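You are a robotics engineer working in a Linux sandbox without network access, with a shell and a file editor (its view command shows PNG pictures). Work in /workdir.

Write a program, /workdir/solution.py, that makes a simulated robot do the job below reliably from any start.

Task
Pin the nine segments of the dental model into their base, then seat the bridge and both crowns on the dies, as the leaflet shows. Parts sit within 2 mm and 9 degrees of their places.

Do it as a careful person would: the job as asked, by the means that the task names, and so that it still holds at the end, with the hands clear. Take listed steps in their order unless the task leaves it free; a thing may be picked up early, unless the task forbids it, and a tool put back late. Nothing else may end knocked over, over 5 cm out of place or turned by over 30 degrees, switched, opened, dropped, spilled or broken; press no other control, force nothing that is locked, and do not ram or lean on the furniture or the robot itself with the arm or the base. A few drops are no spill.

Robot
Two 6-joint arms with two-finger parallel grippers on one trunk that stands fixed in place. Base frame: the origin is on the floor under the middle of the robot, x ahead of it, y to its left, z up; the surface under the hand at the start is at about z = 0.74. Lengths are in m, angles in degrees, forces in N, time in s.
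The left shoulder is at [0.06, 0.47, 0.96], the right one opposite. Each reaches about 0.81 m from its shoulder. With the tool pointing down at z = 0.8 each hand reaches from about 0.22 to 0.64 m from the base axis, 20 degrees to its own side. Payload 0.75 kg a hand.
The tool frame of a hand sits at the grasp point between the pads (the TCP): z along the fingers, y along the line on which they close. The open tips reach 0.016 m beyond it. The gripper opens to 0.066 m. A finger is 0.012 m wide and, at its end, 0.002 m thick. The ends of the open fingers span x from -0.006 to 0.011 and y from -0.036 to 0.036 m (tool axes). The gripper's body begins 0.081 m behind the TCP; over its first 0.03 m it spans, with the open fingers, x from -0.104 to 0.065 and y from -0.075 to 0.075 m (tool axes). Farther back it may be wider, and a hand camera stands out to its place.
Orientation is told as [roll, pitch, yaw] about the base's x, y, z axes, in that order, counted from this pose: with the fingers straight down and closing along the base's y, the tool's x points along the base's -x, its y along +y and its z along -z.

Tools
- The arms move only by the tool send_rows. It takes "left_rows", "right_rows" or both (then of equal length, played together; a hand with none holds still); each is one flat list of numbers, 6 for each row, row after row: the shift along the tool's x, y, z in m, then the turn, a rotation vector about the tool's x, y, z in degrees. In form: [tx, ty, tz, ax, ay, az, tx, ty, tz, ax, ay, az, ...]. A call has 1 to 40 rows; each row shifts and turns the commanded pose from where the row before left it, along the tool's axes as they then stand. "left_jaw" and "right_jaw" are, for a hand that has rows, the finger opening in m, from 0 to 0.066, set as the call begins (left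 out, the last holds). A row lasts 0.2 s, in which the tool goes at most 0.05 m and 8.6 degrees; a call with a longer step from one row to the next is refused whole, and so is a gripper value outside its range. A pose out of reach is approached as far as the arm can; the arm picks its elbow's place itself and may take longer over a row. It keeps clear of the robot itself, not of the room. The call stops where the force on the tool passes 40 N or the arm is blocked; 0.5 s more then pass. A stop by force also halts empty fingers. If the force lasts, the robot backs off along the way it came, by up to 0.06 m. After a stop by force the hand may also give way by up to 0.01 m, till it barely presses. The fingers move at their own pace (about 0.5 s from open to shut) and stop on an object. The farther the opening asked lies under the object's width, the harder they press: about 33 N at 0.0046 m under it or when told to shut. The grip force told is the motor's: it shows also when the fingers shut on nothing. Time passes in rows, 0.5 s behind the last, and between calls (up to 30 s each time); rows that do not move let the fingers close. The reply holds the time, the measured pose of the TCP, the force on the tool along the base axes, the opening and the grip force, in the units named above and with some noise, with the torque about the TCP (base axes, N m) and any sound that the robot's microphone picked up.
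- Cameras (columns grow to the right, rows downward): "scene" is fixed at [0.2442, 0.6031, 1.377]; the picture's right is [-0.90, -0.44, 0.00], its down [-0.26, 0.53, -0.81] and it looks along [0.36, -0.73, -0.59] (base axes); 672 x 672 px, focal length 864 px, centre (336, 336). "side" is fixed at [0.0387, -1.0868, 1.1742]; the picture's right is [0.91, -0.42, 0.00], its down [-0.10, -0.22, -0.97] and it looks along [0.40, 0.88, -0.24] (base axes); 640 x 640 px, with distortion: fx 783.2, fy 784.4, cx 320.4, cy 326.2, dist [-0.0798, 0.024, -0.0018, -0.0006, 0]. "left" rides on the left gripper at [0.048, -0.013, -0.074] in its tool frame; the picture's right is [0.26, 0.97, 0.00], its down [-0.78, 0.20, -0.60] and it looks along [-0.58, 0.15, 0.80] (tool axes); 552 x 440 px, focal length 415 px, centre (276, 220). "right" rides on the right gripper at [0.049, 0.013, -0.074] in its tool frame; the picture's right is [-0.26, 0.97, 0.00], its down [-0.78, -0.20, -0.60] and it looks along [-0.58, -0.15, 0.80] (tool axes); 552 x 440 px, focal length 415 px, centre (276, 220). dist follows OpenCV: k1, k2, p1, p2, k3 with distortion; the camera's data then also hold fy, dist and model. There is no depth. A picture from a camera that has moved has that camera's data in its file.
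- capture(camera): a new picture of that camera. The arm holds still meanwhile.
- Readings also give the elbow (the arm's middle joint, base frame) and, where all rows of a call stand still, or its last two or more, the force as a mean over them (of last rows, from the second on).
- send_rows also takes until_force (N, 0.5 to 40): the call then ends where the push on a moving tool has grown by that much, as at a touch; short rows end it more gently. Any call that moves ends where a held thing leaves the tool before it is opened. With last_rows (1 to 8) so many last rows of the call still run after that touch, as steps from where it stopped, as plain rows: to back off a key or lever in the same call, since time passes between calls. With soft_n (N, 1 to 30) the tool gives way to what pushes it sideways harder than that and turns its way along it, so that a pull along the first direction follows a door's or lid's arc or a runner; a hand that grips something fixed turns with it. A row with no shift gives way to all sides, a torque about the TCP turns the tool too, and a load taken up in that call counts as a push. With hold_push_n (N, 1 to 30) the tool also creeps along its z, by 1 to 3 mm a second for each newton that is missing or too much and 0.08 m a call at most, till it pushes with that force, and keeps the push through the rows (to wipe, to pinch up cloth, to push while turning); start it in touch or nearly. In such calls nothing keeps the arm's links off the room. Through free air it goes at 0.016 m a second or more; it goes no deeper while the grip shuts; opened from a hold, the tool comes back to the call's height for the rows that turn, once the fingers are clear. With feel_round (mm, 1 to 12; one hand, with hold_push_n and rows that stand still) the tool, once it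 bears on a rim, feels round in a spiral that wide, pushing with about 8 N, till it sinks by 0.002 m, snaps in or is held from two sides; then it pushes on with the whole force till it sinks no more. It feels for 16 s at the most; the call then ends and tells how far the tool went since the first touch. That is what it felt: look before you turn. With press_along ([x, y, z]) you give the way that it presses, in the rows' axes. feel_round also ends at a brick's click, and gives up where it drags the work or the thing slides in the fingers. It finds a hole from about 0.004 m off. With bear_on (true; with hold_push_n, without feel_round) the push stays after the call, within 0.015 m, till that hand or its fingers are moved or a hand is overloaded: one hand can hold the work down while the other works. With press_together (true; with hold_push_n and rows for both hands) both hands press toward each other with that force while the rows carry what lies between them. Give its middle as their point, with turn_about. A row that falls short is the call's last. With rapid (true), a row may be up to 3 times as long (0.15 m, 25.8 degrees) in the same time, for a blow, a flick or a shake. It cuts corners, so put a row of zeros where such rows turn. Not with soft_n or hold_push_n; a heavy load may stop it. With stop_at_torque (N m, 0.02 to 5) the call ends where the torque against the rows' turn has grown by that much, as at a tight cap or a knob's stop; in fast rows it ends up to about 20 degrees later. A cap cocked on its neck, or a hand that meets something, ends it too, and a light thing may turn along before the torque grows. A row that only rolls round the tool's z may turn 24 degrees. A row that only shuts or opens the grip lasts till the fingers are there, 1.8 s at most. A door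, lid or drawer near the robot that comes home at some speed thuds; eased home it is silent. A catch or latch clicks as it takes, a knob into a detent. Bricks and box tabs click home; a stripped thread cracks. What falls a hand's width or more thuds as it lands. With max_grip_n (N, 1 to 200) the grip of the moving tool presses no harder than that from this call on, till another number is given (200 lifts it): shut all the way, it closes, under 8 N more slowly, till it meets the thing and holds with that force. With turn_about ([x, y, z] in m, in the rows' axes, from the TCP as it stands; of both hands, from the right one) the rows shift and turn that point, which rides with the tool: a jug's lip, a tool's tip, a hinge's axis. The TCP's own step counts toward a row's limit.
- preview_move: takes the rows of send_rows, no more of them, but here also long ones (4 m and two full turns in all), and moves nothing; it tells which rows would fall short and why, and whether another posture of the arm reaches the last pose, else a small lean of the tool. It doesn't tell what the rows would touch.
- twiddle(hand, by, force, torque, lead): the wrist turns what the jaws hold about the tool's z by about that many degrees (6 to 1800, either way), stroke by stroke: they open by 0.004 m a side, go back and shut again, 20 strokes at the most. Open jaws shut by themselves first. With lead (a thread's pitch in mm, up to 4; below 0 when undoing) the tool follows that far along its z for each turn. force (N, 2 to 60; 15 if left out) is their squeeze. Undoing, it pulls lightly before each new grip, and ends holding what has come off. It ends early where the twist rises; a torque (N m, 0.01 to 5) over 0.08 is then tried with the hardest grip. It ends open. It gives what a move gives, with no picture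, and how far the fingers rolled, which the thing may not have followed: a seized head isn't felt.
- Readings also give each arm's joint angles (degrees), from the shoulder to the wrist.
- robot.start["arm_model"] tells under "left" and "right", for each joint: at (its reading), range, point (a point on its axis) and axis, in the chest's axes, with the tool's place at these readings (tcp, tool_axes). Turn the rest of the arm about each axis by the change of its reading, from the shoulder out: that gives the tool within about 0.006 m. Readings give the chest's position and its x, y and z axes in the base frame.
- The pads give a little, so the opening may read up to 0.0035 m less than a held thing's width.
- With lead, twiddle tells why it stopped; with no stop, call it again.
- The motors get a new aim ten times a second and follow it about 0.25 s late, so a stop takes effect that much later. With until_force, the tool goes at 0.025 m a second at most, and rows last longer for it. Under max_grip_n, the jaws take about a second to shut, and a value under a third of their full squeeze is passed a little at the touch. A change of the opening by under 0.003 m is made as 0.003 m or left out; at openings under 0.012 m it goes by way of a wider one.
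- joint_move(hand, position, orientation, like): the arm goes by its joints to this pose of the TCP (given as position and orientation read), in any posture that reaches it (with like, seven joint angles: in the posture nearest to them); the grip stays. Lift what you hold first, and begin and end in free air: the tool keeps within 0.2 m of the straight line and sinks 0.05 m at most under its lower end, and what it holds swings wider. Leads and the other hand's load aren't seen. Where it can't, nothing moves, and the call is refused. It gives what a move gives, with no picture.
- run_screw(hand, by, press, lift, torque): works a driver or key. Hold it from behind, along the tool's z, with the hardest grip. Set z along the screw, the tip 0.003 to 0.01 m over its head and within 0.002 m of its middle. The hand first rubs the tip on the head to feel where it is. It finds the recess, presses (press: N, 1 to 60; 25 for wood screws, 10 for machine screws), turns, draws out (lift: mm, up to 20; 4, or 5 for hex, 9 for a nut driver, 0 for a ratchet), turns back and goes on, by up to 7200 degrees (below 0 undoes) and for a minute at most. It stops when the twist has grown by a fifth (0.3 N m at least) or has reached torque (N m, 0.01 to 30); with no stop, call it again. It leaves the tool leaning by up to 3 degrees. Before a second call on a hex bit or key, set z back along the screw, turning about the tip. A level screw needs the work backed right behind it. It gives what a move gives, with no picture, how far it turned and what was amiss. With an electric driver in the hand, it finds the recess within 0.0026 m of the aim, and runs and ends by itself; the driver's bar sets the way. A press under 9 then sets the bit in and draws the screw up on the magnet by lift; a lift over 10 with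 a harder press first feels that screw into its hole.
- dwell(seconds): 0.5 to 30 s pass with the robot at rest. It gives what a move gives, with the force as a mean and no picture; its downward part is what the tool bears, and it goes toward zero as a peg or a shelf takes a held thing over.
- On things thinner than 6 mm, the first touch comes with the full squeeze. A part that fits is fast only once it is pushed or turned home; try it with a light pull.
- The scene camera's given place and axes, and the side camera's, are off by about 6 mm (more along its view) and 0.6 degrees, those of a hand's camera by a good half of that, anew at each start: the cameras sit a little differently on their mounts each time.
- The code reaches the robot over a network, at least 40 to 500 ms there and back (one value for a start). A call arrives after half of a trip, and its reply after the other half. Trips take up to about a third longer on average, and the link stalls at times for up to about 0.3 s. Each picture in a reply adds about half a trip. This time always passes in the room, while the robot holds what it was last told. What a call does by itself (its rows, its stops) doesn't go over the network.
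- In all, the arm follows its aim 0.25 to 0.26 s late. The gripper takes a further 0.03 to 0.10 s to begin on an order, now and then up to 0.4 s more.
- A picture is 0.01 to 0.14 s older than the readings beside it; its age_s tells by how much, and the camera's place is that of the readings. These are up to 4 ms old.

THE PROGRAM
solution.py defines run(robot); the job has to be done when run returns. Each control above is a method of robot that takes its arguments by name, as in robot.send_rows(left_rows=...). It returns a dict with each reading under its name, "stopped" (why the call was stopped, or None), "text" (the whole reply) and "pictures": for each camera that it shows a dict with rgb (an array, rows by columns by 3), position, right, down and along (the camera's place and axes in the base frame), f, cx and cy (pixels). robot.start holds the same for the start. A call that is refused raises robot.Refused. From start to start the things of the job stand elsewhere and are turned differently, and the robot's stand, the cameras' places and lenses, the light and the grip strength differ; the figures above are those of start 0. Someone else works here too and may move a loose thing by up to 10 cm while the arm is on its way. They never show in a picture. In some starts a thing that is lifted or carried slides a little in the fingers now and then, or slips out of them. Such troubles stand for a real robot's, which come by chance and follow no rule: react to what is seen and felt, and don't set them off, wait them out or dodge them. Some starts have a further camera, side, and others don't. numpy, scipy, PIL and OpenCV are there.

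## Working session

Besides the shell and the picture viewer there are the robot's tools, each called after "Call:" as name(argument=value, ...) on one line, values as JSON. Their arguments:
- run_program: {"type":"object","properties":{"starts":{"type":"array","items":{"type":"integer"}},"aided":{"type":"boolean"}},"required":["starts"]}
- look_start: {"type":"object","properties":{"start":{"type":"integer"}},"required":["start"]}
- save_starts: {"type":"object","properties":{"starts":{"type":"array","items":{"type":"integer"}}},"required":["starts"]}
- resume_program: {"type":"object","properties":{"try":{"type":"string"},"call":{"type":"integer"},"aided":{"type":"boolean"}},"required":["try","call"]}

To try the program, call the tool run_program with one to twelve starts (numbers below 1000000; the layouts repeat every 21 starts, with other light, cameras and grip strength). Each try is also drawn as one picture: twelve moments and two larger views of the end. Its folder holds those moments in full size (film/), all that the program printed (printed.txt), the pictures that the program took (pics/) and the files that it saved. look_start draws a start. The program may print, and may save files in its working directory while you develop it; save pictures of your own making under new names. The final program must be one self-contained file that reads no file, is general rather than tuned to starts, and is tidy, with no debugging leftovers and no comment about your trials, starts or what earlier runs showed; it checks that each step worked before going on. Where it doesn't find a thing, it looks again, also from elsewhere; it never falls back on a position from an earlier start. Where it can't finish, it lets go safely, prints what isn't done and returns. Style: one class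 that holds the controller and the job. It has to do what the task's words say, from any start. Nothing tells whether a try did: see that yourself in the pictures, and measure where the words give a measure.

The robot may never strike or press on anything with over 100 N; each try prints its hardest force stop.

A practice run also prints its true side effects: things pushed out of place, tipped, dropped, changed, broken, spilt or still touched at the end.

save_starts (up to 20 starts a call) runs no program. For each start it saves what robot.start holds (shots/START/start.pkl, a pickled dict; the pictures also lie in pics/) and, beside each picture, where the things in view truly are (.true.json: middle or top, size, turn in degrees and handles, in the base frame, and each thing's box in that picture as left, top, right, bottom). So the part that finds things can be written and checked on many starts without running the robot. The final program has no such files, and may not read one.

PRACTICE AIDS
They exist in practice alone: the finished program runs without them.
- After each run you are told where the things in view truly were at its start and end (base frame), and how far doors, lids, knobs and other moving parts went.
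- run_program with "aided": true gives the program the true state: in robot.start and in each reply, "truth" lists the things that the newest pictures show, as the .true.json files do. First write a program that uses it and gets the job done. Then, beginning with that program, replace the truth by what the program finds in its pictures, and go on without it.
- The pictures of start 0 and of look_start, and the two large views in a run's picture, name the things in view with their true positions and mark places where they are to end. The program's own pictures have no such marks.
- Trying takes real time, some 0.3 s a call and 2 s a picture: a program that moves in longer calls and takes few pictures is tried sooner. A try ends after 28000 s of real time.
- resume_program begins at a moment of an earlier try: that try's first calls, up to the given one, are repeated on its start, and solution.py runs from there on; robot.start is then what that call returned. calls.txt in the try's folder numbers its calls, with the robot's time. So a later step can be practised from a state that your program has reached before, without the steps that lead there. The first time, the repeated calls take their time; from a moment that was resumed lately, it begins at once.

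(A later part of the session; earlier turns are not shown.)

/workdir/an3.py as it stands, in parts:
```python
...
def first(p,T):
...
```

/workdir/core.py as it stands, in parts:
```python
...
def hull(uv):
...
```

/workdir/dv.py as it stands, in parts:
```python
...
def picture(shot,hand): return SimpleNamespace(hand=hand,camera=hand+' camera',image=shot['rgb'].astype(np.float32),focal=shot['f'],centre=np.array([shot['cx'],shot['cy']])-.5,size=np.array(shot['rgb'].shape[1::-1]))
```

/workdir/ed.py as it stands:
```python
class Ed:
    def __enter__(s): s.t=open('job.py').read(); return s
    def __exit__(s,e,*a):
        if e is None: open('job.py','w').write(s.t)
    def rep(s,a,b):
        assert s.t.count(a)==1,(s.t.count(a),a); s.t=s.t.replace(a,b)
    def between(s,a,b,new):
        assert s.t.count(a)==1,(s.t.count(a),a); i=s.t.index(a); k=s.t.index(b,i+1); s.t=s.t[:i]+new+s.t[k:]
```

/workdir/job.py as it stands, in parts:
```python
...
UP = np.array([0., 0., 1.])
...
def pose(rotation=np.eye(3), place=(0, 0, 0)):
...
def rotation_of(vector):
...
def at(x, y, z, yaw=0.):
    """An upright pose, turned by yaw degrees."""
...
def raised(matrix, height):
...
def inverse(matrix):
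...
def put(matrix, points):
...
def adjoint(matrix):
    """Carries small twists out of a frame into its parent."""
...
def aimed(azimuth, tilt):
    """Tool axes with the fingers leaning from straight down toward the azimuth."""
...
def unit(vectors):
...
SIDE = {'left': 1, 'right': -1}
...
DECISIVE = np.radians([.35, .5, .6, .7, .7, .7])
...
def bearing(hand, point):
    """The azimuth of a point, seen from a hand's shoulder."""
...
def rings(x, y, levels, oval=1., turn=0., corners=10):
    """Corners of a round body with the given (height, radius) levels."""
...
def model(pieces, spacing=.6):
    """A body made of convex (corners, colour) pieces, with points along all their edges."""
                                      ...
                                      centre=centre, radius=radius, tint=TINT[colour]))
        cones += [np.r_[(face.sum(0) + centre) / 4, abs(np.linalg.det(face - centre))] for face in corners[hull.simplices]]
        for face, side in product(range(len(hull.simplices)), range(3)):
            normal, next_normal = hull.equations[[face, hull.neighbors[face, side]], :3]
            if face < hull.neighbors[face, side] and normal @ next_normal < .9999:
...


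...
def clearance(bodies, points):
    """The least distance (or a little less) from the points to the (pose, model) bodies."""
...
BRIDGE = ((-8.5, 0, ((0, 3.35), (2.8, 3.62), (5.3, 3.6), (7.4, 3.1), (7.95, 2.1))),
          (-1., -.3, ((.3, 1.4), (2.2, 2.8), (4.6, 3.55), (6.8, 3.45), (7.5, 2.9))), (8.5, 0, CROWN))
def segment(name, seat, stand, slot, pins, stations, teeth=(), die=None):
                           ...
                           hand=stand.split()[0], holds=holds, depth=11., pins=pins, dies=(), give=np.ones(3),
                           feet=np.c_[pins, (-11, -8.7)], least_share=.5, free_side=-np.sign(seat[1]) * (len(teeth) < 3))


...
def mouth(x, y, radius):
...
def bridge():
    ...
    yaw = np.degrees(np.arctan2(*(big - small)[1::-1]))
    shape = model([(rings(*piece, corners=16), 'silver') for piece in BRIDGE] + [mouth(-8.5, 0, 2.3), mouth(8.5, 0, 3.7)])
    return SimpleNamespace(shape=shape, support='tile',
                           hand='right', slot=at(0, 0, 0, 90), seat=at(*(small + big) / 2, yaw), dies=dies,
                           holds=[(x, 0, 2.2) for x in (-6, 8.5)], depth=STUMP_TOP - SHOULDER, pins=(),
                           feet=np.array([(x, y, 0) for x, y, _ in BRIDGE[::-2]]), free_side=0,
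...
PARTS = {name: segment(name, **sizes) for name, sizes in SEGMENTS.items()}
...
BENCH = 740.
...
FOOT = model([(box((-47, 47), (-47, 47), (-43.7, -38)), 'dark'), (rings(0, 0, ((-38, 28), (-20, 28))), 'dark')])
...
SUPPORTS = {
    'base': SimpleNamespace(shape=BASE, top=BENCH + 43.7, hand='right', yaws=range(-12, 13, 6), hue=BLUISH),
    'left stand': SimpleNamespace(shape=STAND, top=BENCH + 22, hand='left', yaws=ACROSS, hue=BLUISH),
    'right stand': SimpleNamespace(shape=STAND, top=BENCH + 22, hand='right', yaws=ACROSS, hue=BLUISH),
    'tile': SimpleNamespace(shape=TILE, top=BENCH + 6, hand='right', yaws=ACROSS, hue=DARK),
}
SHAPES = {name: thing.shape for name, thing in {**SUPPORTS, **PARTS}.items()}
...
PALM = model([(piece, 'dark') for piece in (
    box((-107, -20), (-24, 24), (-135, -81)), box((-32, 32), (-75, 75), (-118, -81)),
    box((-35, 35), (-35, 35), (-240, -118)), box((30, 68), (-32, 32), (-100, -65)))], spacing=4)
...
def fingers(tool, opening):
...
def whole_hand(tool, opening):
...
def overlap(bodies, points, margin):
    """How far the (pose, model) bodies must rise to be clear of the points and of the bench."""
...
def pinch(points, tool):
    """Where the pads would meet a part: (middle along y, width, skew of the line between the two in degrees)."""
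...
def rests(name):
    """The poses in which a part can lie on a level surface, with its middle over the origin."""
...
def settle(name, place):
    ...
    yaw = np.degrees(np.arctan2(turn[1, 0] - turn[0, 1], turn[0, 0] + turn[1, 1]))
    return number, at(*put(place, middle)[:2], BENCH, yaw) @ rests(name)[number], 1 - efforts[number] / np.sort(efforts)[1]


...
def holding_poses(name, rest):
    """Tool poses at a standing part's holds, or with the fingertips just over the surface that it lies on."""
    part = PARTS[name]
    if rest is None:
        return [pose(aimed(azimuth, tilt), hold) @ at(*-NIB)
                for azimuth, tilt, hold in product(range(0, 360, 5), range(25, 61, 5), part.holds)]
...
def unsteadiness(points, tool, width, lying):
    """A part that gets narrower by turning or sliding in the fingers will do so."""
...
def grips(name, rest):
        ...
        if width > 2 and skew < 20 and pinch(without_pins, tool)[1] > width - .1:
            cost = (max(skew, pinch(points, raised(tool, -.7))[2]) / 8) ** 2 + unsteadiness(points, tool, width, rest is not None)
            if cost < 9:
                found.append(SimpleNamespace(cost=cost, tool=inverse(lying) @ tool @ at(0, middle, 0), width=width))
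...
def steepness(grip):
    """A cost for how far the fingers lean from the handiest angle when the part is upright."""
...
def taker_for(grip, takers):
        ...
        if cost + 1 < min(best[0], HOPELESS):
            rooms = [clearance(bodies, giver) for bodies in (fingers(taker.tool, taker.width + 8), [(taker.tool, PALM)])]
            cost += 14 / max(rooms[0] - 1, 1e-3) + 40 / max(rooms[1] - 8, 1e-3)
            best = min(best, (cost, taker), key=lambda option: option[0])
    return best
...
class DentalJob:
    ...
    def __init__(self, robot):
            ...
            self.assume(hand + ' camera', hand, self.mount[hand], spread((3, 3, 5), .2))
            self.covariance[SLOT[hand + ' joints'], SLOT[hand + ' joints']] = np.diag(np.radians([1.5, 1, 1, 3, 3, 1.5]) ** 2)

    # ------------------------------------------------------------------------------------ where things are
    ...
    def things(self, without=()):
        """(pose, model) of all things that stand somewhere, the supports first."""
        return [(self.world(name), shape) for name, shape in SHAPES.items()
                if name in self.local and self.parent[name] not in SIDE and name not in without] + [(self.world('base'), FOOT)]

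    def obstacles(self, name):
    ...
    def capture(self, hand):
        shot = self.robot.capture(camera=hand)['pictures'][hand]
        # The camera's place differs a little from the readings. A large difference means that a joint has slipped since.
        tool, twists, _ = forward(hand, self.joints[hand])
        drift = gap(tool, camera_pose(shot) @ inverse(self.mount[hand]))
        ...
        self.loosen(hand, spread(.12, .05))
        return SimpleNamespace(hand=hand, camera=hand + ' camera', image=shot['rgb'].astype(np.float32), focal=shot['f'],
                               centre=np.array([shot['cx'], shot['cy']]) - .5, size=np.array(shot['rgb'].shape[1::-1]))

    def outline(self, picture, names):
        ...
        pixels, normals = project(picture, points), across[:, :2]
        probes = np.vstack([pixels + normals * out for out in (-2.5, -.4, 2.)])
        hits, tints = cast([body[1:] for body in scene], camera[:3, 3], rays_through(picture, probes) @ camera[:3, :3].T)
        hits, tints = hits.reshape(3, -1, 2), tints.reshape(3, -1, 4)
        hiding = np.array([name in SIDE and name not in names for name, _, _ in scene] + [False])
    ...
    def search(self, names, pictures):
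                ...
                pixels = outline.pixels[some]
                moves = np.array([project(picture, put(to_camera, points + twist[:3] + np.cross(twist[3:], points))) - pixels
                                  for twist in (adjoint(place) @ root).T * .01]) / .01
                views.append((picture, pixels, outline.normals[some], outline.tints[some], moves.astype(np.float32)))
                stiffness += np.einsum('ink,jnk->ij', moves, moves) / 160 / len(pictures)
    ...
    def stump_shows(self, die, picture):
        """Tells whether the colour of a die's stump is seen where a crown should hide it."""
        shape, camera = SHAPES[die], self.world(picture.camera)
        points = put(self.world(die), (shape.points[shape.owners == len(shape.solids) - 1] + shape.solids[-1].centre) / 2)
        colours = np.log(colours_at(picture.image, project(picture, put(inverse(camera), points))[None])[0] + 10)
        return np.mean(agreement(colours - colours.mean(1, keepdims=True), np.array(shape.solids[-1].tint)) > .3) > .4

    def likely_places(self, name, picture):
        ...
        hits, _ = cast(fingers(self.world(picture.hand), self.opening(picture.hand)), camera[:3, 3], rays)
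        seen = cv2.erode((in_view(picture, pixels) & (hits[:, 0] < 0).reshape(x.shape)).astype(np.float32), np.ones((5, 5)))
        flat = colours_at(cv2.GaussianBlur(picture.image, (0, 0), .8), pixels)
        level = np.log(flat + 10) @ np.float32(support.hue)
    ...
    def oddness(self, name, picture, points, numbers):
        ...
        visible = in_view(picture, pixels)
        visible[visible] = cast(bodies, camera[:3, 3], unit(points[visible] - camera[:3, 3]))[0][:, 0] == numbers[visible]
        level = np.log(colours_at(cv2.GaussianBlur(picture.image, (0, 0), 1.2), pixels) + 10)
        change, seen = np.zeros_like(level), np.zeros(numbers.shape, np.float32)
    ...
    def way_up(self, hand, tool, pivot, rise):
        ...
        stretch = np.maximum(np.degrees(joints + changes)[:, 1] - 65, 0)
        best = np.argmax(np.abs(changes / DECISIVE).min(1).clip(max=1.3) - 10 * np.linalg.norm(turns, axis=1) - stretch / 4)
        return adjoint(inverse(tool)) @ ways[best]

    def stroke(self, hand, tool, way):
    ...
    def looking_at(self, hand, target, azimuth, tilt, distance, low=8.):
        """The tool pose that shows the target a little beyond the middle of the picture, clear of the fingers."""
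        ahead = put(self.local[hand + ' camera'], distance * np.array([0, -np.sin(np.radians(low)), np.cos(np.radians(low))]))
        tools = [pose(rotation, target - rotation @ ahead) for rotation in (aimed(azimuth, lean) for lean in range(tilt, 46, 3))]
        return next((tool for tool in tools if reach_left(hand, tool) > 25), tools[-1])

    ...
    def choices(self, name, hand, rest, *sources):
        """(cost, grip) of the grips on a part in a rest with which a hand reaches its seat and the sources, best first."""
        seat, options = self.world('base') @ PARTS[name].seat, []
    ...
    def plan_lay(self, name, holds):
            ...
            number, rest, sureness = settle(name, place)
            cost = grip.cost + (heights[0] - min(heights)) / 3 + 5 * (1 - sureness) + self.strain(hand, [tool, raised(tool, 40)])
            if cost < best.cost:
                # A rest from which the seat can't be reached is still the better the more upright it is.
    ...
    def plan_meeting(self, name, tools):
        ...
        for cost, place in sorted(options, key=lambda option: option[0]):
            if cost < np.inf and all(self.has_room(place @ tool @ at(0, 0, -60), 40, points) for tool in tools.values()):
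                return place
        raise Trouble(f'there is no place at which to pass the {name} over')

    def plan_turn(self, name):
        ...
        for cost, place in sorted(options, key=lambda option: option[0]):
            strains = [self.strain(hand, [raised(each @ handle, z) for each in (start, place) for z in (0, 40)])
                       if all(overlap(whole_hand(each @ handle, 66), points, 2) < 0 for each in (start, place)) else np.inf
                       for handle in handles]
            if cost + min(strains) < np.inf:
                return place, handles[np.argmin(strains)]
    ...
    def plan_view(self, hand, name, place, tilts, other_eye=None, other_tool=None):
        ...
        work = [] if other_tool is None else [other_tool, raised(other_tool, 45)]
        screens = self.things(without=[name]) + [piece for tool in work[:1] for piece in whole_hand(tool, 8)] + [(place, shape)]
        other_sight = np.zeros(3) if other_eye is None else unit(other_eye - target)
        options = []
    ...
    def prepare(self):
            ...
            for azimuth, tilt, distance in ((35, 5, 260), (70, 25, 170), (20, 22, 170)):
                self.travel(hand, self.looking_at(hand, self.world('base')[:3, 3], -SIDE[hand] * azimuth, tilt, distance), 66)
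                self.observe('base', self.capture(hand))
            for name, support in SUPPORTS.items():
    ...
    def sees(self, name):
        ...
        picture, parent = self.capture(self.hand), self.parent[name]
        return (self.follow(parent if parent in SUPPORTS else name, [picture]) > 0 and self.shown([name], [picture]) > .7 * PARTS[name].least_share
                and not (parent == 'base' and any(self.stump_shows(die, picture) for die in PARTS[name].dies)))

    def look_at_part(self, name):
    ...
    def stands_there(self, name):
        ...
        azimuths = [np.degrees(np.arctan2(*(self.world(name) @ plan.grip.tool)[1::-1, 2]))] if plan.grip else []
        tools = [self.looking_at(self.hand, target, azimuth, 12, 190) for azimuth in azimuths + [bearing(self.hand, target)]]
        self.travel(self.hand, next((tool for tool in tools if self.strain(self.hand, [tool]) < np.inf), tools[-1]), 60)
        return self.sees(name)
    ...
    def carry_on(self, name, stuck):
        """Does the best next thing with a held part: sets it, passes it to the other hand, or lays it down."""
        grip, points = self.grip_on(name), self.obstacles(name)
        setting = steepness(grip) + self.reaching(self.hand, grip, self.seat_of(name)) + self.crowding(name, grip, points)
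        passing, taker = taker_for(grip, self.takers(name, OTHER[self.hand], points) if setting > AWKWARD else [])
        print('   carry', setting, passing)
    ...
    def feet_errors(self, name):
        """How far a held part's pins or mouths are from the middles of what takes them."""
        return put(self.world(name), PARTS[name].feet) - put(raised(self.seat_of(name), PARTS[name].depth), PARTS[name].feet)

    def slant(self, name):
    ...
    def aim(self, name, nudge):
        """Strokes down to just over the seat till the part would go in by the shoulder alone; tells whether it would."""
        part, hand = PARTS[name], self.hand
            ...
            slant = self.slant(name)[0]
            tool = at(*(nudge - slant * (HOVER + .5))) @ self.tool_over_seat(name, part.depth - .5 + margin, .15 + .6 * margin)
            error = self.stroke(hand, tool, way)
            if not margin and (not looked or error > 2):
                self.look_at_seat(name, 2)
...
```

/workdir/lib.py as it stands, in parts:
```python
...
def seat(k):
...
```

```bash
cd /workdir && cat > tmp/e1.py <<'E'
from ed import Ed
with Ed() as e:
    e.rep("""        cones += [np.r_[(face.sum(0) + centre) / 4, abs(np.linalg.det(face - centre))] for face in corners[hull.simplices]]
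""","""        cones += [np.r_[(face.sum(0) + centre) / 4, abs(np.linalg.det(face - centre))]
                  for face in corners[hull.simplices]]
""")
    e.rep("""                           feet=np.c_[pins, (-11, -8.7)], least_share=.5, free_side=-np.sign(seat[1]) * (len(teeth) < 3))
""","""                           feet=np.c_[pins, (-11, -8.7)], free_side=-np.sign(seat[1]) * (len(teeth) < 3),
                           least_share=.5)
""")
    e.rep("""    shape = model([(rings(*piece, corners=16), 'silver') for piece in BRIDGE] + [mouth(-8.5, 0, 2.3), mouth(8.5, 0, 3.7)])
    return SimpleNamespace(shape=shape, support='tile',
                           hand='right', slot=at(0, 0, 0, 90), seat=at(*(small + big) / 2, yaw), dies=dies,
""","""    pieces = [(rings(*piece, corners=16), 'silver') for piece in BRIDGE] + [mouth(-8.5, 0, 2.3), mouth(8.5, 0, 3.7)]
    return SimpleNamespace(shape=model(pieces), support='tile', hand='right',
                           slot=at(0, 0, 0, 90), seat=at(*(small + big) / 2, yaw), dies=dies,
""")
    e.rep("""    return number, at(*put(place, middle)[:2], BENCH, yaw) @ rests(name)[number], 1 - efforts[number] / np.sort(efforts)[1]
""","""    sureness = 1 - efforts[number] / np.sort(efforts)[1]
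    return number, at(*put(place, middle)[:2], BENCH, yaw) @ rests(name)[number], sureness
""")
    e.rep("""            cost = (max(skew, pinch(points, raised(tool, -.7))[2]) / 8) ** 2 + unsteadiness(points, tool, width, rest is not None)
""","""            skew = max(skew, pinch(points, raised(tool, -.7))[2])
            cost = (skew / 8) ** 2 + unsteadiness(points, tool, width, rest is not None)
""")
    e.rep("""            rooms = [clearance(bodies, giver) for bodies in (fingers(taker.tool, taker.width + 8), [(taker.tool, PALM)])]
            cost += 14 / max(rooms[0] - 1, 1e-3) + 40 / max(rooms[1] - 8, 1e-3)
""","""            cost += 14 / max(clearance(fingers(taker.tool, taker.width + 8), giver) - 1, 1e-3)
            cost += 40 / max(clearance([(taker.tool, PALM)], giver) - 8, 1e-3)
""")
    e.rep("""            self.covariance[SLOT[hand + ' joints'], SLOT[hand + ' joints']] = np.diag(np.radians([1.5, 1, 1, 3, 3, 1.5]) ** 2)
""","""            self.loosen(hand + ' joints', np.diag(np.radians([1.5, 1, 1, 3, 3, 1.5]) ** 2))
""")
    e.rep("""        return [(self.world(name), shape) for name, shape in SHAPES.items()
                if name in self.local and self.parent[name] not in SIDE and name not in without] + [(self.world('base'), FOOT)]
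""","""        names = [name for name in SHAPES if name in self.local and self.parent[name] not in SIDE]
        return [(self.world(name), SHAPES[name]) for name in names if name not in without] + [(self.world('base'), FOOT)]
""".replace("""        return [(self.world(name), SHAPES[name]) for name in names if name not in without] + [(self.world('base'), FOOT)]
""","""        bodies = [(self.world(name), SHAPES[name]) for name in names if name not in without]
        return bodies + [(self.world('base'), FOOT)]
"""))
    e.rep("""        # The camera's place differs a little from the readings. A large difference means that a joint has slipped since.
""","""        # The camera's place differs a little from the readings; a large difference means that a joint has slipped.
""")
    e.rep("""        return SimpleNamespace(hand=hand, camera=hand + ' camera', image=shot['rgb'].astype(np.float32), focal=shot['f'],
                               centre=np.array([shot['cx'], shot['cy']]) - .5, size=np.array(shot['rgb'].shape[1::-1]))
""","""        image = shot['rgb'].astype(np.float32)
        return SimpleNamespace(hand=hand, camera=hand + ' camera', image=image, size=np.array(image.shape[1::-1]),
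                               focal=shot['f'], centre=np.array([shot['cx'], shot['cy']]) - .5)
""")
    e.rep("""        probes = np.vstack([pixels + normals * out for out in (-2.5, -.4, 2.)])
        hits, tints = cast([body[1:] for body in scene], camera[:3, 3], rays_through(picture, probes) @ camera[:3, :3].T)
""","""        probes = rays_through(picture, np.vstack([pixels + normals * out for out in (-2.5, -.4, 2.)]))
        hits, tints = cast([body[1:] for body in scene], camera[:3, 3], probes @ camera[:3, :3].T)
""")
    e.rep("""                moves = np.array([project(picture, put(to_camera, points + twist[:3] + np.cross(twist[3:], points))) - pixels
                                  for twist in (adjoint(place) @ root).T * .01]) / .01
""","""                nudged = [points + twist[:3] + np.cross(twist[3:], points) for twist in (adjoint(place) @ root).T * .01]
                moves = (project(picture, put(to_camera, nudged)) - pixels) / .01
""")
    e.rep("""        shape, camera = SHAPES[die], self.world(picture.camera)
        points = put(self.world(die), (shape.points[shape.owners == len(shape.solids) - 1] + shape.solids[-1].centre) / 2)
        colours = np.log(colours_at(picture.image, project(picture, put(inverse(camera), points))[None])[0] + 10)
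        return np.mean(agreement(colours - colours.mean(1, keepdims=True), np.array(shape.solids[-1].tint)) > .3) > .4
""","""        shape, view = SHAPES[die], inverse(self.world(picture.camera)) @ self.world(die)
        points = (shape.points[shape.owners == len(shape.solids) - 1] + shape.solids[-1].centre) / 2
        colours = np.log(colours_at(picture.image, project(picture, put(view, points))[None])[0] + 10)
        return np.mean(agreement(colours - colours.mean(1, keepdims=True), np.array(shape.solids[-1].tint)) > .3) > .4
""")
    e.rep("""        seen = cv2.erode((in_view(picture, pixels) & (hits[:, 0] < 0).reshape(x.shape)).astype(np.float32), np.ones((5, 5)))
""","""        seen = cv2.erode(np.float32(in_view(picture, pixels) & (hits[:, 0] < 0).reshape(x.shape)), np.ones((5, 5)))
""")
    e.rep("""        visible[visible] = cast(bodies, camera[:3, 3], unit(points[visible] - camera[:3, 3]))[0][:, 0] == numbers[visible]
""","""        hits, _ = cast(bodies, camera[:3, 3], unit(points[visible] - camera[:3, 3]))
        visible[visible] = hits[:, 0] == numbers[visible]
""")
    e.rep("""        best = np.argmax(np.abs(changes / DECISIVE).min(1).clip(max=1.3) - 10 * np.linalg.norm(turns, axis=1) - stretch / 4)
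        return adjoint(inverse(tool)) @ ways[best]
""","""        merits = np.abs(changes / DECISIVE).min(1).clip(max=1.3) - 10 * np.linalg.norm(turns, axis=1) - stretch / 4
        return adjoint(inverse(tool)) @ ways[merits.argmax()]
""")
    e.rep("""        ahead = put(self.local[hand + ' camera'], distance * np.array([0, -np.sin(np.radians(low)), np.cos(np.radians(low))]))
        tools = [pose(rotation, target - rotation @ ahead) for rotation in (aimed(azimuth, lean) for lean in range(tilt, 46, 3))]
""","""        ahead = put(self.local[hand + ' camera'], rotation_of([np.radians(low), 0, 0]) @ (distance * UP))
        tools = [pose(aimed(azimuth, lean), target) @ at(*-ahead) for lean in range(tilt, 46, 3)]
""")
    e.rep('''"""(cost, grip) of the grips on a part in a rest with which a hand reaches its seat and the sources, best first."""''',
          '''"""(cost, grip) of a hand's grips on a part in a rest, for its seat and for the sources, best first."""''')
    e.rep("""            cost = grip.cost + (heights[0] - min(heights)) / 3 + 5 * (1 - sureness) + self.strain(hand, [tool, raised(tool, 40)])
""","""            cost = grip.cost + (heights[0] - min(heights)) / 3 + 5 * (1 - sureness) + self.reaching(hand, grip, place)
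""")
    e.rep("""            if cost < np.inf and all(self.has_room(place @ tool @ at(0, 0, -60), 40, points) for tool in tools.values()):
                return place
""","""            behind = [place @ tool @ at(0, 0, -60) for tool in tools.values()]
            if cost < np.inf and all(self.has_room(tool, 40, points) for tool in behind):
                return place
""")
    e.rep("""            strains = [self.strain(hand, [raised(each @ handle, z) for each in (start, place) for z in (0, 40)])
                       if all(overlap(whole_hand(each @ handle, 66), points, 2) < 0 for each in (start, place)) else np.inf
                       for handle in handles]
""","""            strains = [self.reaching(hand, SimpleNamespace(tool=handle), start, place)
                       if all(overlap(whole_hand(each @ handle, 66), points, 2) < 0 for each in (start, place))
                       else np.inf for handle in handles]
""")
    e.rep("""        screens = self.things(without=[name]) + [piece for tool in work[:1] for piece in whole_hand(tool, 8)] + [(place, shape)]
""","""        screens = self.things(without=[name]) + (whole_hand(other_tool, 8) if work else []) + [(place, shape)]
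""")
    e.rep("""                self.travel(hand, self.looking_at(hand, self.world('base')[:3, 3], -SIDE[hand] * azimuth, tilt, distance), 66)
""","""                view = self.looking_at(hand, self.world('base')[:3, 3], -SIDE[hand] * azimuth, tilt, distance)
                self.travel(hand, view, 66)
""")
    e.rep("""        return (self.follow(parent if parent in SUPPORTS else name, [picture]) > 0 and self.shown([name], [picture]) > .7 * PARTS[name].least_share
""","""        return (self.follow(parent if parent in SUPPORTS else name, [picture]) > 0
                and self.shown([name], [picture]) > .7 * PARTS[name].least_share
""")
    e.rep("""        tools = [self.looking_at(self.hand, target, azimuth, 12, 190) for azimuth in azimuths + [bearing(self.hand, target)]]
""","""        azimuths.append(bearing(self.hand, target))
        tools = [self.looking_at(self.hand, target, azimuth, 12, 190) for azimuth in azimuths]
""")
    e.rep("""        grip, points = self.grip_on(name), self.obstacles(name)
        setting = steepness(grip) + self.reaching(self.hand, grip, self.seat_of(name)) + self.crowding(name, grip, points)
""","""        grip, points, seat = self.grip_on(name), self.obstacles(name), self.seat_of(name)
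        setting = steepness(grip) + self.reaching(self.hand, grip, seat) + self.crowding(name, grip, points)
""")
    e.rep("""        return put(self.world(name), PARTS[name].feet) - put(raised(self.seat_of(name), PARTS[name].depth), PARTS[name].feet)
""","""        part = PARTS[name]
        return put(self.world(name), part.feet) - put(raised(self.seat_of(name), part.depth), part.feet)
""")
    e.rep('''"""Strokes down to just over the seat till the part would go in by the shoulder alone; tells whether it would."""''',
          '''"""Strokes down to just over the seat till the part would go in by the shoulder alone; tells if it would."""''')
    e.rep("""            tool = at(*(nudge - slant * (HOVER + .5))) @ self.tool_over_seat(name, part.depth - .5 + margin, .15 + .6 * margin)
            error = self.stroke(hand, tool, way)
""","""            tool = self.tool_over_seat(name, part.depth - .5 + margin, .15 + .6 * margin)
            error = self.stroke(hand, at(*(nudge - slant * (HOVER + .5))) @ tool, way)
""")
E
python - <<'E'
import sys; sys.path.insert(0,'/workdir')
exec(open('/workdir/tmp/e1.py').read())
E
awk 'length>120 {print NR": "$0}' job.py | grep -v "print('   "
python - <<'E'
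import numpy as np, job
low=8.;d=100
print(job.rotation_of([np.radians(low),0,0])@(d*job.UP), d*np.array([0,-np.sin(np.radians(low)),np.cos(np.radians(low))]))
print(job.put(np.eye(4),[np.zeros((5,3))]*6).shape)
E
python -m pyflakes job.py 2>&1 | head
```

```text
[  0.         -13.9173101   99.02680687] [  0.         -13.9173101   99.02680687]
(6, 5, 3)
python3.13: No module named pyflakes
```

```bash
cd /workdir && cat v.py v2.py | head -40; grep -n "^== \(silver\|gold\|white\)" runs/056_start109/full.txt; grep -n "^  o.* \(tile\|gold\|white\) " runs/056_start109/full.txt | cut -c1-60 | head -30
```

```text
"""v.py run scale half n1 n2 ... : crops of observed pictures round their marks (r prefix = raw)"""
import sys,glob,pickle,cv2,numpy as np
from sheet import sheet
run,sc,half=sys.argv[1],float(sys.argv[2]),int(sys.argv[3]); d=glob.glob(f'/workdir/runs/{run}')[0]; ims=[]; cols=4
A=[a for a in sys.argv[4:] if not a.startswith('c')]; cols=int(([a[1:] for a in sys.argv[4:] if a.startswith('c')] or [4])[0])
for a in A:
    n=int(a.lstrip('r')); raw=cv2.resize(pickle.load(open(f'{d}/obs/p{n:03d}.pkl','rb'))['rgb'][...,::-1],None,fx=2,fy=2,interpolation=cv2.INTER_CUBIC); im=cv2.imread(f'{d}/obs/d{n:03d}.jpg')
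    if im is None: im=raw
    try: c=np.load(f'{d}/obs/c{n:03d}.npy')*2
    except Exception: c=np.array([552,290])
    x,y=np.clip(c.astype(int),2*half,[1104-2*half,880-2*half]); ims.append((raw if a[0]=='r' else im)[y-2*half:y+2*half,x-2*half:x+2*half])
sheet(ims,'/workdir/tmp/a.png',cols,sc/2,labels=A)
"""v2.py half scale run:n ... : raw crops round the best try_places pose (or marks)"""
from wrap import *
from sheet import sheet
half,sc=int(sys.argv[1]),float(sys.argv[2]); ims=[]; labs=[]
for a in sys.argv[3:]:
    run,ns=a.split(':'); d=glob.glob('runs/*'+run)[-1]
    for n in map(int,ns.split(',')):
        rgb=pickle.load(open(f'{d}/obs/p{n:03d}.pkl','rb'))
        if os.path.exists(f'{d}/obs/t{n:03d}.pkl'):
            st,name,P,(places,_)=pickle.load(open(f'{d}/obs/t{n:03d}.pkl','rb')); j=DentalJob.__new__(DentalJob); j.__dict__.update(pickle.loads(st)); p=picture(rgb,P[0][1])
            c=project(p,put(inverse(j.world(p.camera)),put(places[0],SHAPES[name].middle)))
        else: c=np.load(f'{d}/obs/c{n:03d}.npy')
        x,y=np.clip(c.astype(int),half,[552-half,440-half]); ims.append(cv2.resize(rgb['rgb'][y-half:y+half,x-half:x+half,::-1],None,fx=sc,fy=sc,interpolation=cv2.INTER_CUBIC)); labs.append(f'{run[-3:]}:{n}')
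sheet(ims,'/workdir/tmp/a.png',5,1,labels=labs)
585:== silver call 711 t 773.4
649:== gold call 773 t 840.6
702:== white call 834 t 911.4
14:  o14 c31r tile 0.96/203 [ 0.4  2.1 -1.1] [-0.1 -0.1  2.2
586:  o213 c716r tile 0.90/354 [-0.  -0.  -0.8] [ 0.  -0.1 -
590:  o214 c721r tile 0.85/388 [-0.   0.1 -0.3] [ 0.  -0.   
594:  o215 c724r tile 0.82/370 [ 0.  -0.1 -0. ] [-0.1 -0.  -
598:  o216 c730r tile 0.83/344 [-0.4 -0.3 -0.4] [-0.  -0.2  
650:  o237 c779r tile 0.97/181 [-0.5  0.4 -1.2] [-0.  -0.   
654:  o238 c785r tile 0.90/152 [ 0.1  0.  -0.7] [-0.1  0.2 -
658:  o239 c790r tile 0.84/156 [0.  0.2 0.1] [ 0.1 -0.1  0.1
662:  o240 c796r tile 0.80/155 [ 0.1 -0.1 -0.3] [-0.   0.1  
668:  o241 c801r gold 0.87/49 [0.1 0.5 0.3] [-0.   0.1  0. ]
672:  o244 c811r+812l gold 0.89/72 [ 0.4 -0.1  0. ] [-0.  -0
681:  o247 c819r+820l gold 0.67/66 [ 0.1 -0.  -0.1] [-0.  -0
682:  o248 c819r+820l gold 0.71/66 [ 0.3 -0.  -0. ] [-0.1 -0
691:  o251 c827r+828l gold 0.62/50 [ 0.2 -0.   0. ] [ 0.  -0
692:  o252 c827r+828l gold 0.61/49 [ 0.3 -0.1  0.1] [ 0.  -0
693:  o253 c827r+828l gold 0.63/50 [ 0.4 -0.7  0.1] [-0.3 -3
700:  o255 c834l gold 0.77/37 [ 0.2 -0.1 -0. ] [-0.7  0.1 -0
703:  o256 c841r tile 0.92/245 [ 0.  -0.2 -0.9] [-0.2  0.  -
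707:  o257 c847r tile 0.81/211 [ 0.  -0.2 -0.4] [-0.1  0.  -
711:  o258 c852r tile 0.79/185 [-0.  -0.2 -0.4] [ 0.1 -0.2  
717:  o259 c862r tile 0.79/185 [-0.5 -0.  -0. ] [-0.   0.1 -
723:  o260 c867r white 0.77/52 [ 0.  -0.1  0.2] [ 0.2 -0.3  
727:  o263 c876r+877l white 0.52/66 [0.7 0.  0.2] [-0.1  0.8
728:  o264 c876r+877l white 0.54/67 [0.7 0.  0.2] [-0.3  1.8
729:  o265 c876r+877l white 0.56/67 [0.7 0.  0.3] [-0.6  4. 
738:  o268 c884r+885l white 0.68/56 [-0.1 -0.1  0. ] [-0.1  
739:  o269 c884r+885l white 0.66/56 [-0.1 -0.1  0. ] [-0.1  
740:  o270 c884r+885l white 0.63/56 [-0.2 -0.1  0. ] [-0.4  
752:  o273 c896r+897l white 0.68/35 [-0.  -0.1 -0.1] [ 0.  -
753:  o274 c896r+897l white 0.65/37 [-0.1 -0.2 -0.3] [ 0.1 -
```

```bash
cd /workdir && python v2.py 40 4 056_start109:779,785,790,796,801,841,847,852,862,867 056_start112:$(grep "^  o.* \(tile\|gold\|white\) " runs/056_start112/full.txt | grep -v + | awk '{print $2}' | tr -d 'crl' | uniq | tail -11 | head -10 | paste -sd,)
```

```text
(no output)
```

View /workdir/tmp/a.png

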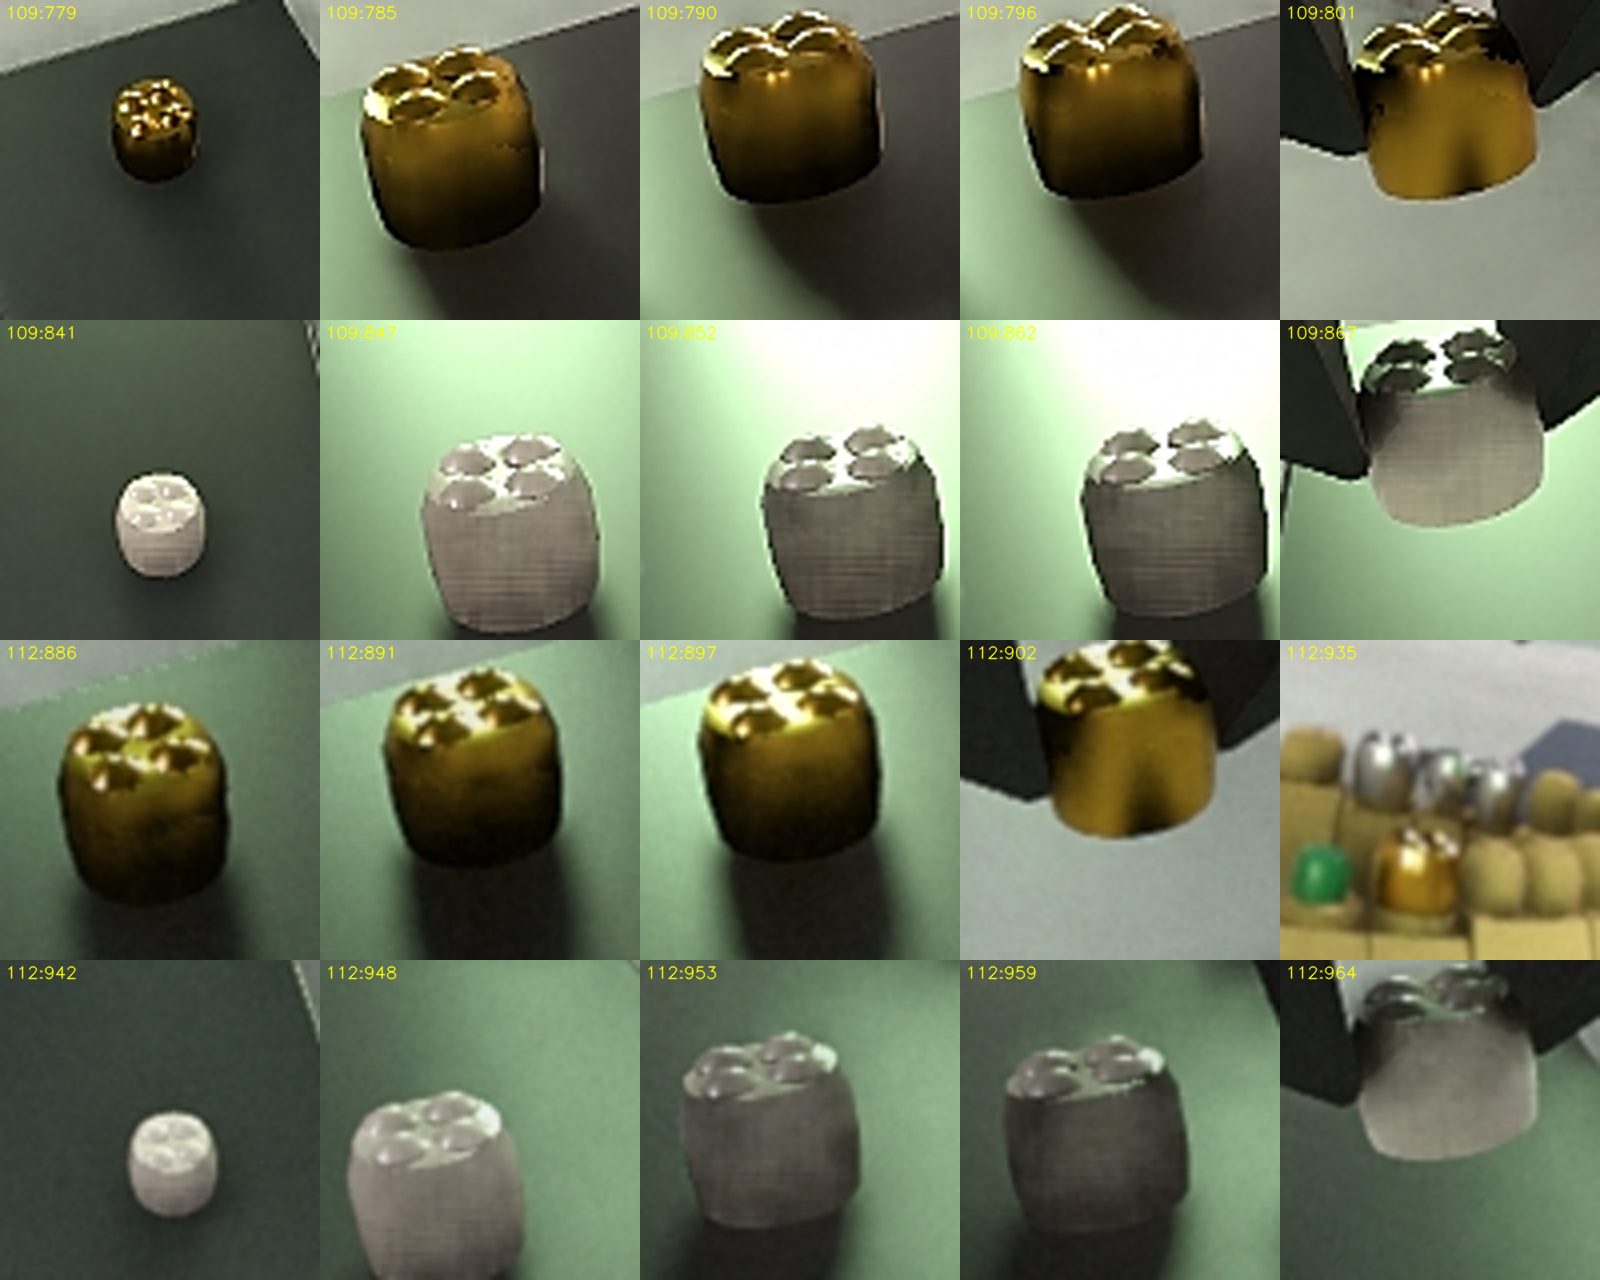

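```bash
cd /workdir && cat >> wrap.py <<'E'
class Some(Dropper):
    """fits only some parts, and goes on after a failure"""
    parts,budget=('pur','bar','blu','red','gre','sil','gol','whi'),700
    def run(s):
        s.prepare()
        for name in PARTS:
            if name[:3] not in s.parts: continue
            try: s.fit(name); s.assume(name,'base',PARTS[name].seat,IN_SEAT); s.done.add(name)
            except (Trouble,RuntimeError) as t:
                print('## gave up',name,t); s.began=s.robot.n
                for h in SIDE:
                    try: s.withdraw(h)
                    except Trouble as t: print('## withdraw',t)
                if s.parent[name] in SIDE: s.assume(name,PARTS[name].support,PARTS[name].slot,IN_SLOT)
            print('## end',name,s.robot.n,s.robot.seen.get(name))
        print('done',len(s.done))
E
cat > solution.py <<'E'
import sys; sys.path.insert(0,'/workdir')
from wrap import *
Some.chance=dict(bar=.5,sil=1,gol=1,whi=1)
def run(robot): go(robot,Some)
E
```

```text
(no output)
```

Call:
run_program(starts=[117,118,119,120], aided=true)

```text
start 117: the program ran to its end; ended at 3030 s after 2216 calls; force stops 0; side effects: none; picture: runs/057_start117/film.png
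truly, at the start (base frame, m): front teeth segment middle [0.505, 0.204, 0.768], turned -78.0 degrees; canine segment middle [0.511, 0.158, 0.768], turned -78.0 degrees; premolar segment middle [0.446, -0.112, 0.768], turned -66.0 degrees; blue die middle [0.49, -0.212, 0.767], turned -66.0 degrees; green die middle [0.518, 0.124, 0.767], turned -78.0 degrees; purple die middle [0.461, -0.144, 0.767], turned -66.0 degrees; bare ridge segment middle [0.504, -0.243, 0.763], turned -66.0 degrees; red die middle [0.491, 0.251, 0.767], turned -78.0 degrees; back molar segment middle [0.475, -0.177, 0.767], turned -66.0 degrees; gold crown middle [0.606, -0.195, 0.75], turned -107.0 degrees; white crown middle [0.58, -0.282, 0.75], turned -107.0 degrees; silver bridge middle [0.593, -0.239, 0.75], turned -17.0 degrees; die stand middle [0.475, -0.177, 0.751], turned -66.0 degrees; mixing tile middle [0.593, -0.238, 0.743], turned -107.0 degrees; die stand middle [0.505, 0.188, 0.751], turned -78.0 degrees
truly, at the end (base frame, m): front teeth segment middle [0.504, 0.204, 0.768], turned -78.0 degrees; canine segment middle [0.511, 0.158, 0.768], turned -78.0 degrees; premolar segment middle [0.446, -0.112, 0.768], turned -66.0 degrees; blue die middle [0.546, -0.004, 0.789], turned -167.0 degrees; green die middle [0.558, -0.003, 0.789], turned -176.0 degrees; purple die middle [0.53, -0.05, 0.789], turned -27.0 degrees; bare ridge segment middle [0.537, -0.053, 0.785], turned -20.0 degrees; red die middle [0.546, -0.055, 0.789], turned -12.0 degrees; back molar segment middle [0.475, -0.177, 0.767], turned -66.0 degrees; gold crown middle [0.546, -0.005, 0.803], turned 151.0 degrees; white crown middle [0.557, -0.003, 0.803], turned -5.0 degrees; silver bridge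 middle [0.247, -0.176, 0.744], turned -15.0 degrees; die stand middle [0.505, 0.188, 0.751], turned -78.0 degrees; die stand middle [0.475, -0.177, 0.751], turned -66.0 degrees; leaflet middle [0.792, -0.084, 0.873], turned -103.0 degrees; mixing tile middle [0.594, -0.238, 0.743], turned -107.0 degrees
done 7 cpu 693

start 118: the program ran to its end; ended at 2455 s after 1867 calls; force stops 0; side effects: none; picture: runs/057_start118/film.png
truly, at the start (base frame, m): front teeth segment middle [0.515, 0.139, 0.768], turned -90.0 degrees; canine segment middle [0.512, 0.093, 0.768], turned -90.0 degrees; premolar segment middle [0.394, -0.165, 0.768], turned -77.0 degrees; blue die middle [0.418, -0.272, 0.767], turned -77.0 degrees; green die middle [0.512, 0.058, 0.767], turned -90.0 degrees; purple die middle [0.402, -0.2, 0.767], turned -77.0 degrees; bare ridge segment middle [0.426, -0.305, 0.763], turned -77.0 degrees; red die middle [0.511, 0.188, 0.767], turned -90.0 degrees; back molar segment middle [0.41, -0.235, 0.767], turned -77.0 degrees; gold crown middle [0.506, -0.199, 0.75], turned -70.0 degrees; white crown middle [0.537, -0.283, 0.75], turned -70.0 degrees; silver bridge middle [0.522, -0.241, 0.75], turned 20.0 degrees; die stand middle [0.41, -0.235, 0.751], turned -77.0 degrees; mixing tile middle [0.521, -0.241, 0.743], turned -70.0 degrees; die stand middle [0.512, 0.123, 0.751], turned -90.0 degrees; leaflet middle [0.725, 0.111, 0.873], turned -94.0 degrees
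truly, at the end (base frame, m): front teeth segment middle [0.515, 0.139, 0.768], turned -90.0 degrees; canine segment middle [0.512, 0.093, 0.768], turned -90.0 degrees; premolar segment middle [0.394, -0.165, 0.768], turned -77.0 degrees; blue die middle [0.546, -0.005, 0.789], turned -168.0 degrees; green die middle [0.558, -0.003, 0.789], turned -176.0 degrees; purple die middle [0.53, -0.05, 0.789], turned -27.0 degrees; bare ridge segment middle [0.537, -0.053, 0.785], turned -18.0 degrees; red die middle [0.546, -0.056, 0.789], turned -12.0 degrees; back molar segment middle [0.41, -0.235, 0.767], turned -77.0 degrees; gold crown middle [0.546, -0.005, 0.803], turned -162.0 degrees; white crown middle [0.557, -0.003, 0.803], turned -77.0 degrees; silver bridge middle [0.425, -0.433, 0.744], turned -61.0 degrees; die stand middle [0.512, 0.123, 0.751], turned -90.0 degrees; leaflet middle [0.725, 0.111, 0.873], turned -94.0 degrees; mixing tile middle [0.522, -0.241, 0.743], turned -70.0 degrees; die stand middle [0.41, -0.235, 0.751], turned -77.0 degrees
done 7 cpu 583

start 119: the program ran to its end; ended at 1971 s after 1784 calls; force stops 0; side effects: none; picture: runs/057_start119/film.png
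truly, at the start (base frame, m): front teeth segment middle [0.433, 0.152, 0.768], turned -85.0 degrees; canine segment middle [0.434, 0.105, 0.768], turned -85.0 degrees; premolar segment middle [0.452, -0.143, 0.768], turned -63.0 degrees; blue die middle [0.502, -0.24, 0.767], turned -63.0 degrees; green die middle [0.437, 0.071, 0.767], turned -85.0 degrees; purple die middle [0.468, -0.174, 0.767], turned -63.0 degrees; bare ridge segment middle [0.518, -0.27, 0.763], turned -63.0 degrees; red die middle [0.425, 0.2, 0.767], turned -85.0 degrees; back molar segment middle [0.485, -0.207, 0.767], turned -63.0 degrees; gold crown middle [0.597, -0.2, 0.75], turned -78.0 degrees; white crown middle [0.615, -0.289, 0.75], turned -78.0 degrees; silver bridge middle [0.606, -0.244, 0.75], turned 12.0 degrees; die stand middle [0.431, 0.135, 0.751], turned -85.0 degrees; die stand middle [0.485, -0.206, 0.751], turned -63.0 degrees; mixing tile middle [0.606, -0.244, 0.743], turned -78.0 degrees; leaflet middle [0.768, 0.02, 0.873], turned -86.0 degrees
truly, at the end (base frame, m): front teeth segment middle [0.433, 0.152, 0.768], turned -85.0 degrees; canine segment middle [0.434, 0.105, 0.768], turned -85.0 degrees; premolar segment middle [0.452, -0.143, 0.768], turned -63.0 degrees; blue die middle [0.546, -0.005, 0.789], turned -168.0 degrees; green die middle [0.559, -0.003, 0.789], turned -177.0 degrees; purple die middle [0.53, -0.05, 0.789], turned -27.0 degrees; bare ridge segment middle [0.537, -0.053, 0.785], turned -18.0 degrees; red die middle [0.546, -0.055, 0.789], turned -12.0 degrees; back molar segment middle [0.485, -0.207, 0.767], turned -63.0 degrees; gold crown middle [0.386, -0.422, 0.744], turned 161.0 degrees; white crown middle [0.627,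 -0.058, 0.744], turned 91.0 degrees; silver bridge middle [0.538, -0.053, 0.803], turned -20.0 degrees; die stand middle [0.431, 0.135, 0.751], turned -85.0 degrees; die stand middle [0.485, -0.206, 0.751], turned -63.0 degrees; mixing tile middle [0.606, -0.244, 0.743], turned -79.0 degrees
done 6 cpu 413

start 120: the program ran to its end; ended at 2454 s after 1862 calls; force stops 0; side effects: none; picture: runs/057_start120/film.png
truly, at the start (base frame, m): front teeth segment middle [0.401, 0.116, 0.768], turned -70.0 degrees; canine segment middle [0.415, 0.071, 0.768], turned -70.0 degrees; premolar segment middle [0.419, -0.118, 0.768], turned -122.0 degrees; blue die middle [0.36, -0.211, 0.767], turned -122.0 degrees; green die middle [0.427, 0.039, 0.767], turned -70.0 degrees; purple die middle [0.4, -0.148, 0.767], turned -122.0 degrees; bare ridge segment middle [0.342, -0.239, 0.763], turned -122.0 degrees; red die middle [0.381, 0.16, 0.767], turned -70.0 degrees; back molar segment middle [0.38, -0.179, 0.767], turned -122.0 degrees; gold crown middle [0.532, -0.189, 0.75], turned -91.0 degrees; white crown middle [0.53, -0.279, 0.75], turned -91.0 degrees; silver bridge middle [0.532, -0.234, 0.75], turned -1.0 degrees; die stand middle [0.404, 0.1, 0.751], turned -70.0 degrees; die stand middle [0.38, -0.179, 0.751], turned -122.0 degrees; mixing tile middle [0.531, -0.234, 0.743], turned -91.0 degrees
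truly, at the end (base frame, m): front teeth segment middle [0.401, 0.116, 0.768], turned -70.0 degrees; canine segment middle [0.415, 0.071, 0.768], turned -70.0 degrees; premolar segment middle [0.42, -0.119, 0.768], turned -122.0 degrees; blue die middle [0.546, -0.005, 0.789], turned -168.0 degrees; green die middle [0.558, -0.003, 0.789], turned -175.0 degrees; purple die middle [0.53, -0.05, 0.789], turned -28.0 degrees; bare ridge segment middle [0.537, -0.053, 0.785], turned -19.0 degrees; red die middle [0.546, -0.056, 0.789], turned -12.0 degrees; back molar segment middle [0.381, -0.179, 0.767], turned -123.0 degrees; gold crown middle [0.279, -0.058, 0.745], turned -161.0 degrees; white crown middle [0.558, -0.003, 0.803], turned 1.0 degrees; silver bridge middle [0.539, -0.053, 0.803], turned -18.0 degrees; die stand middle [0.404, 0.1, 0.751], turned -70.0 degrees; leaflet middle [0.753, 0.108, 0.873], turned -78.0 degrees; mixing tile middle [0.531, -0.234, 0.743], turned -91.0 degrees; die stand middle [0.381, -0.179, 0.751], turned -122.0 degrees
done 7 cpu 552
```

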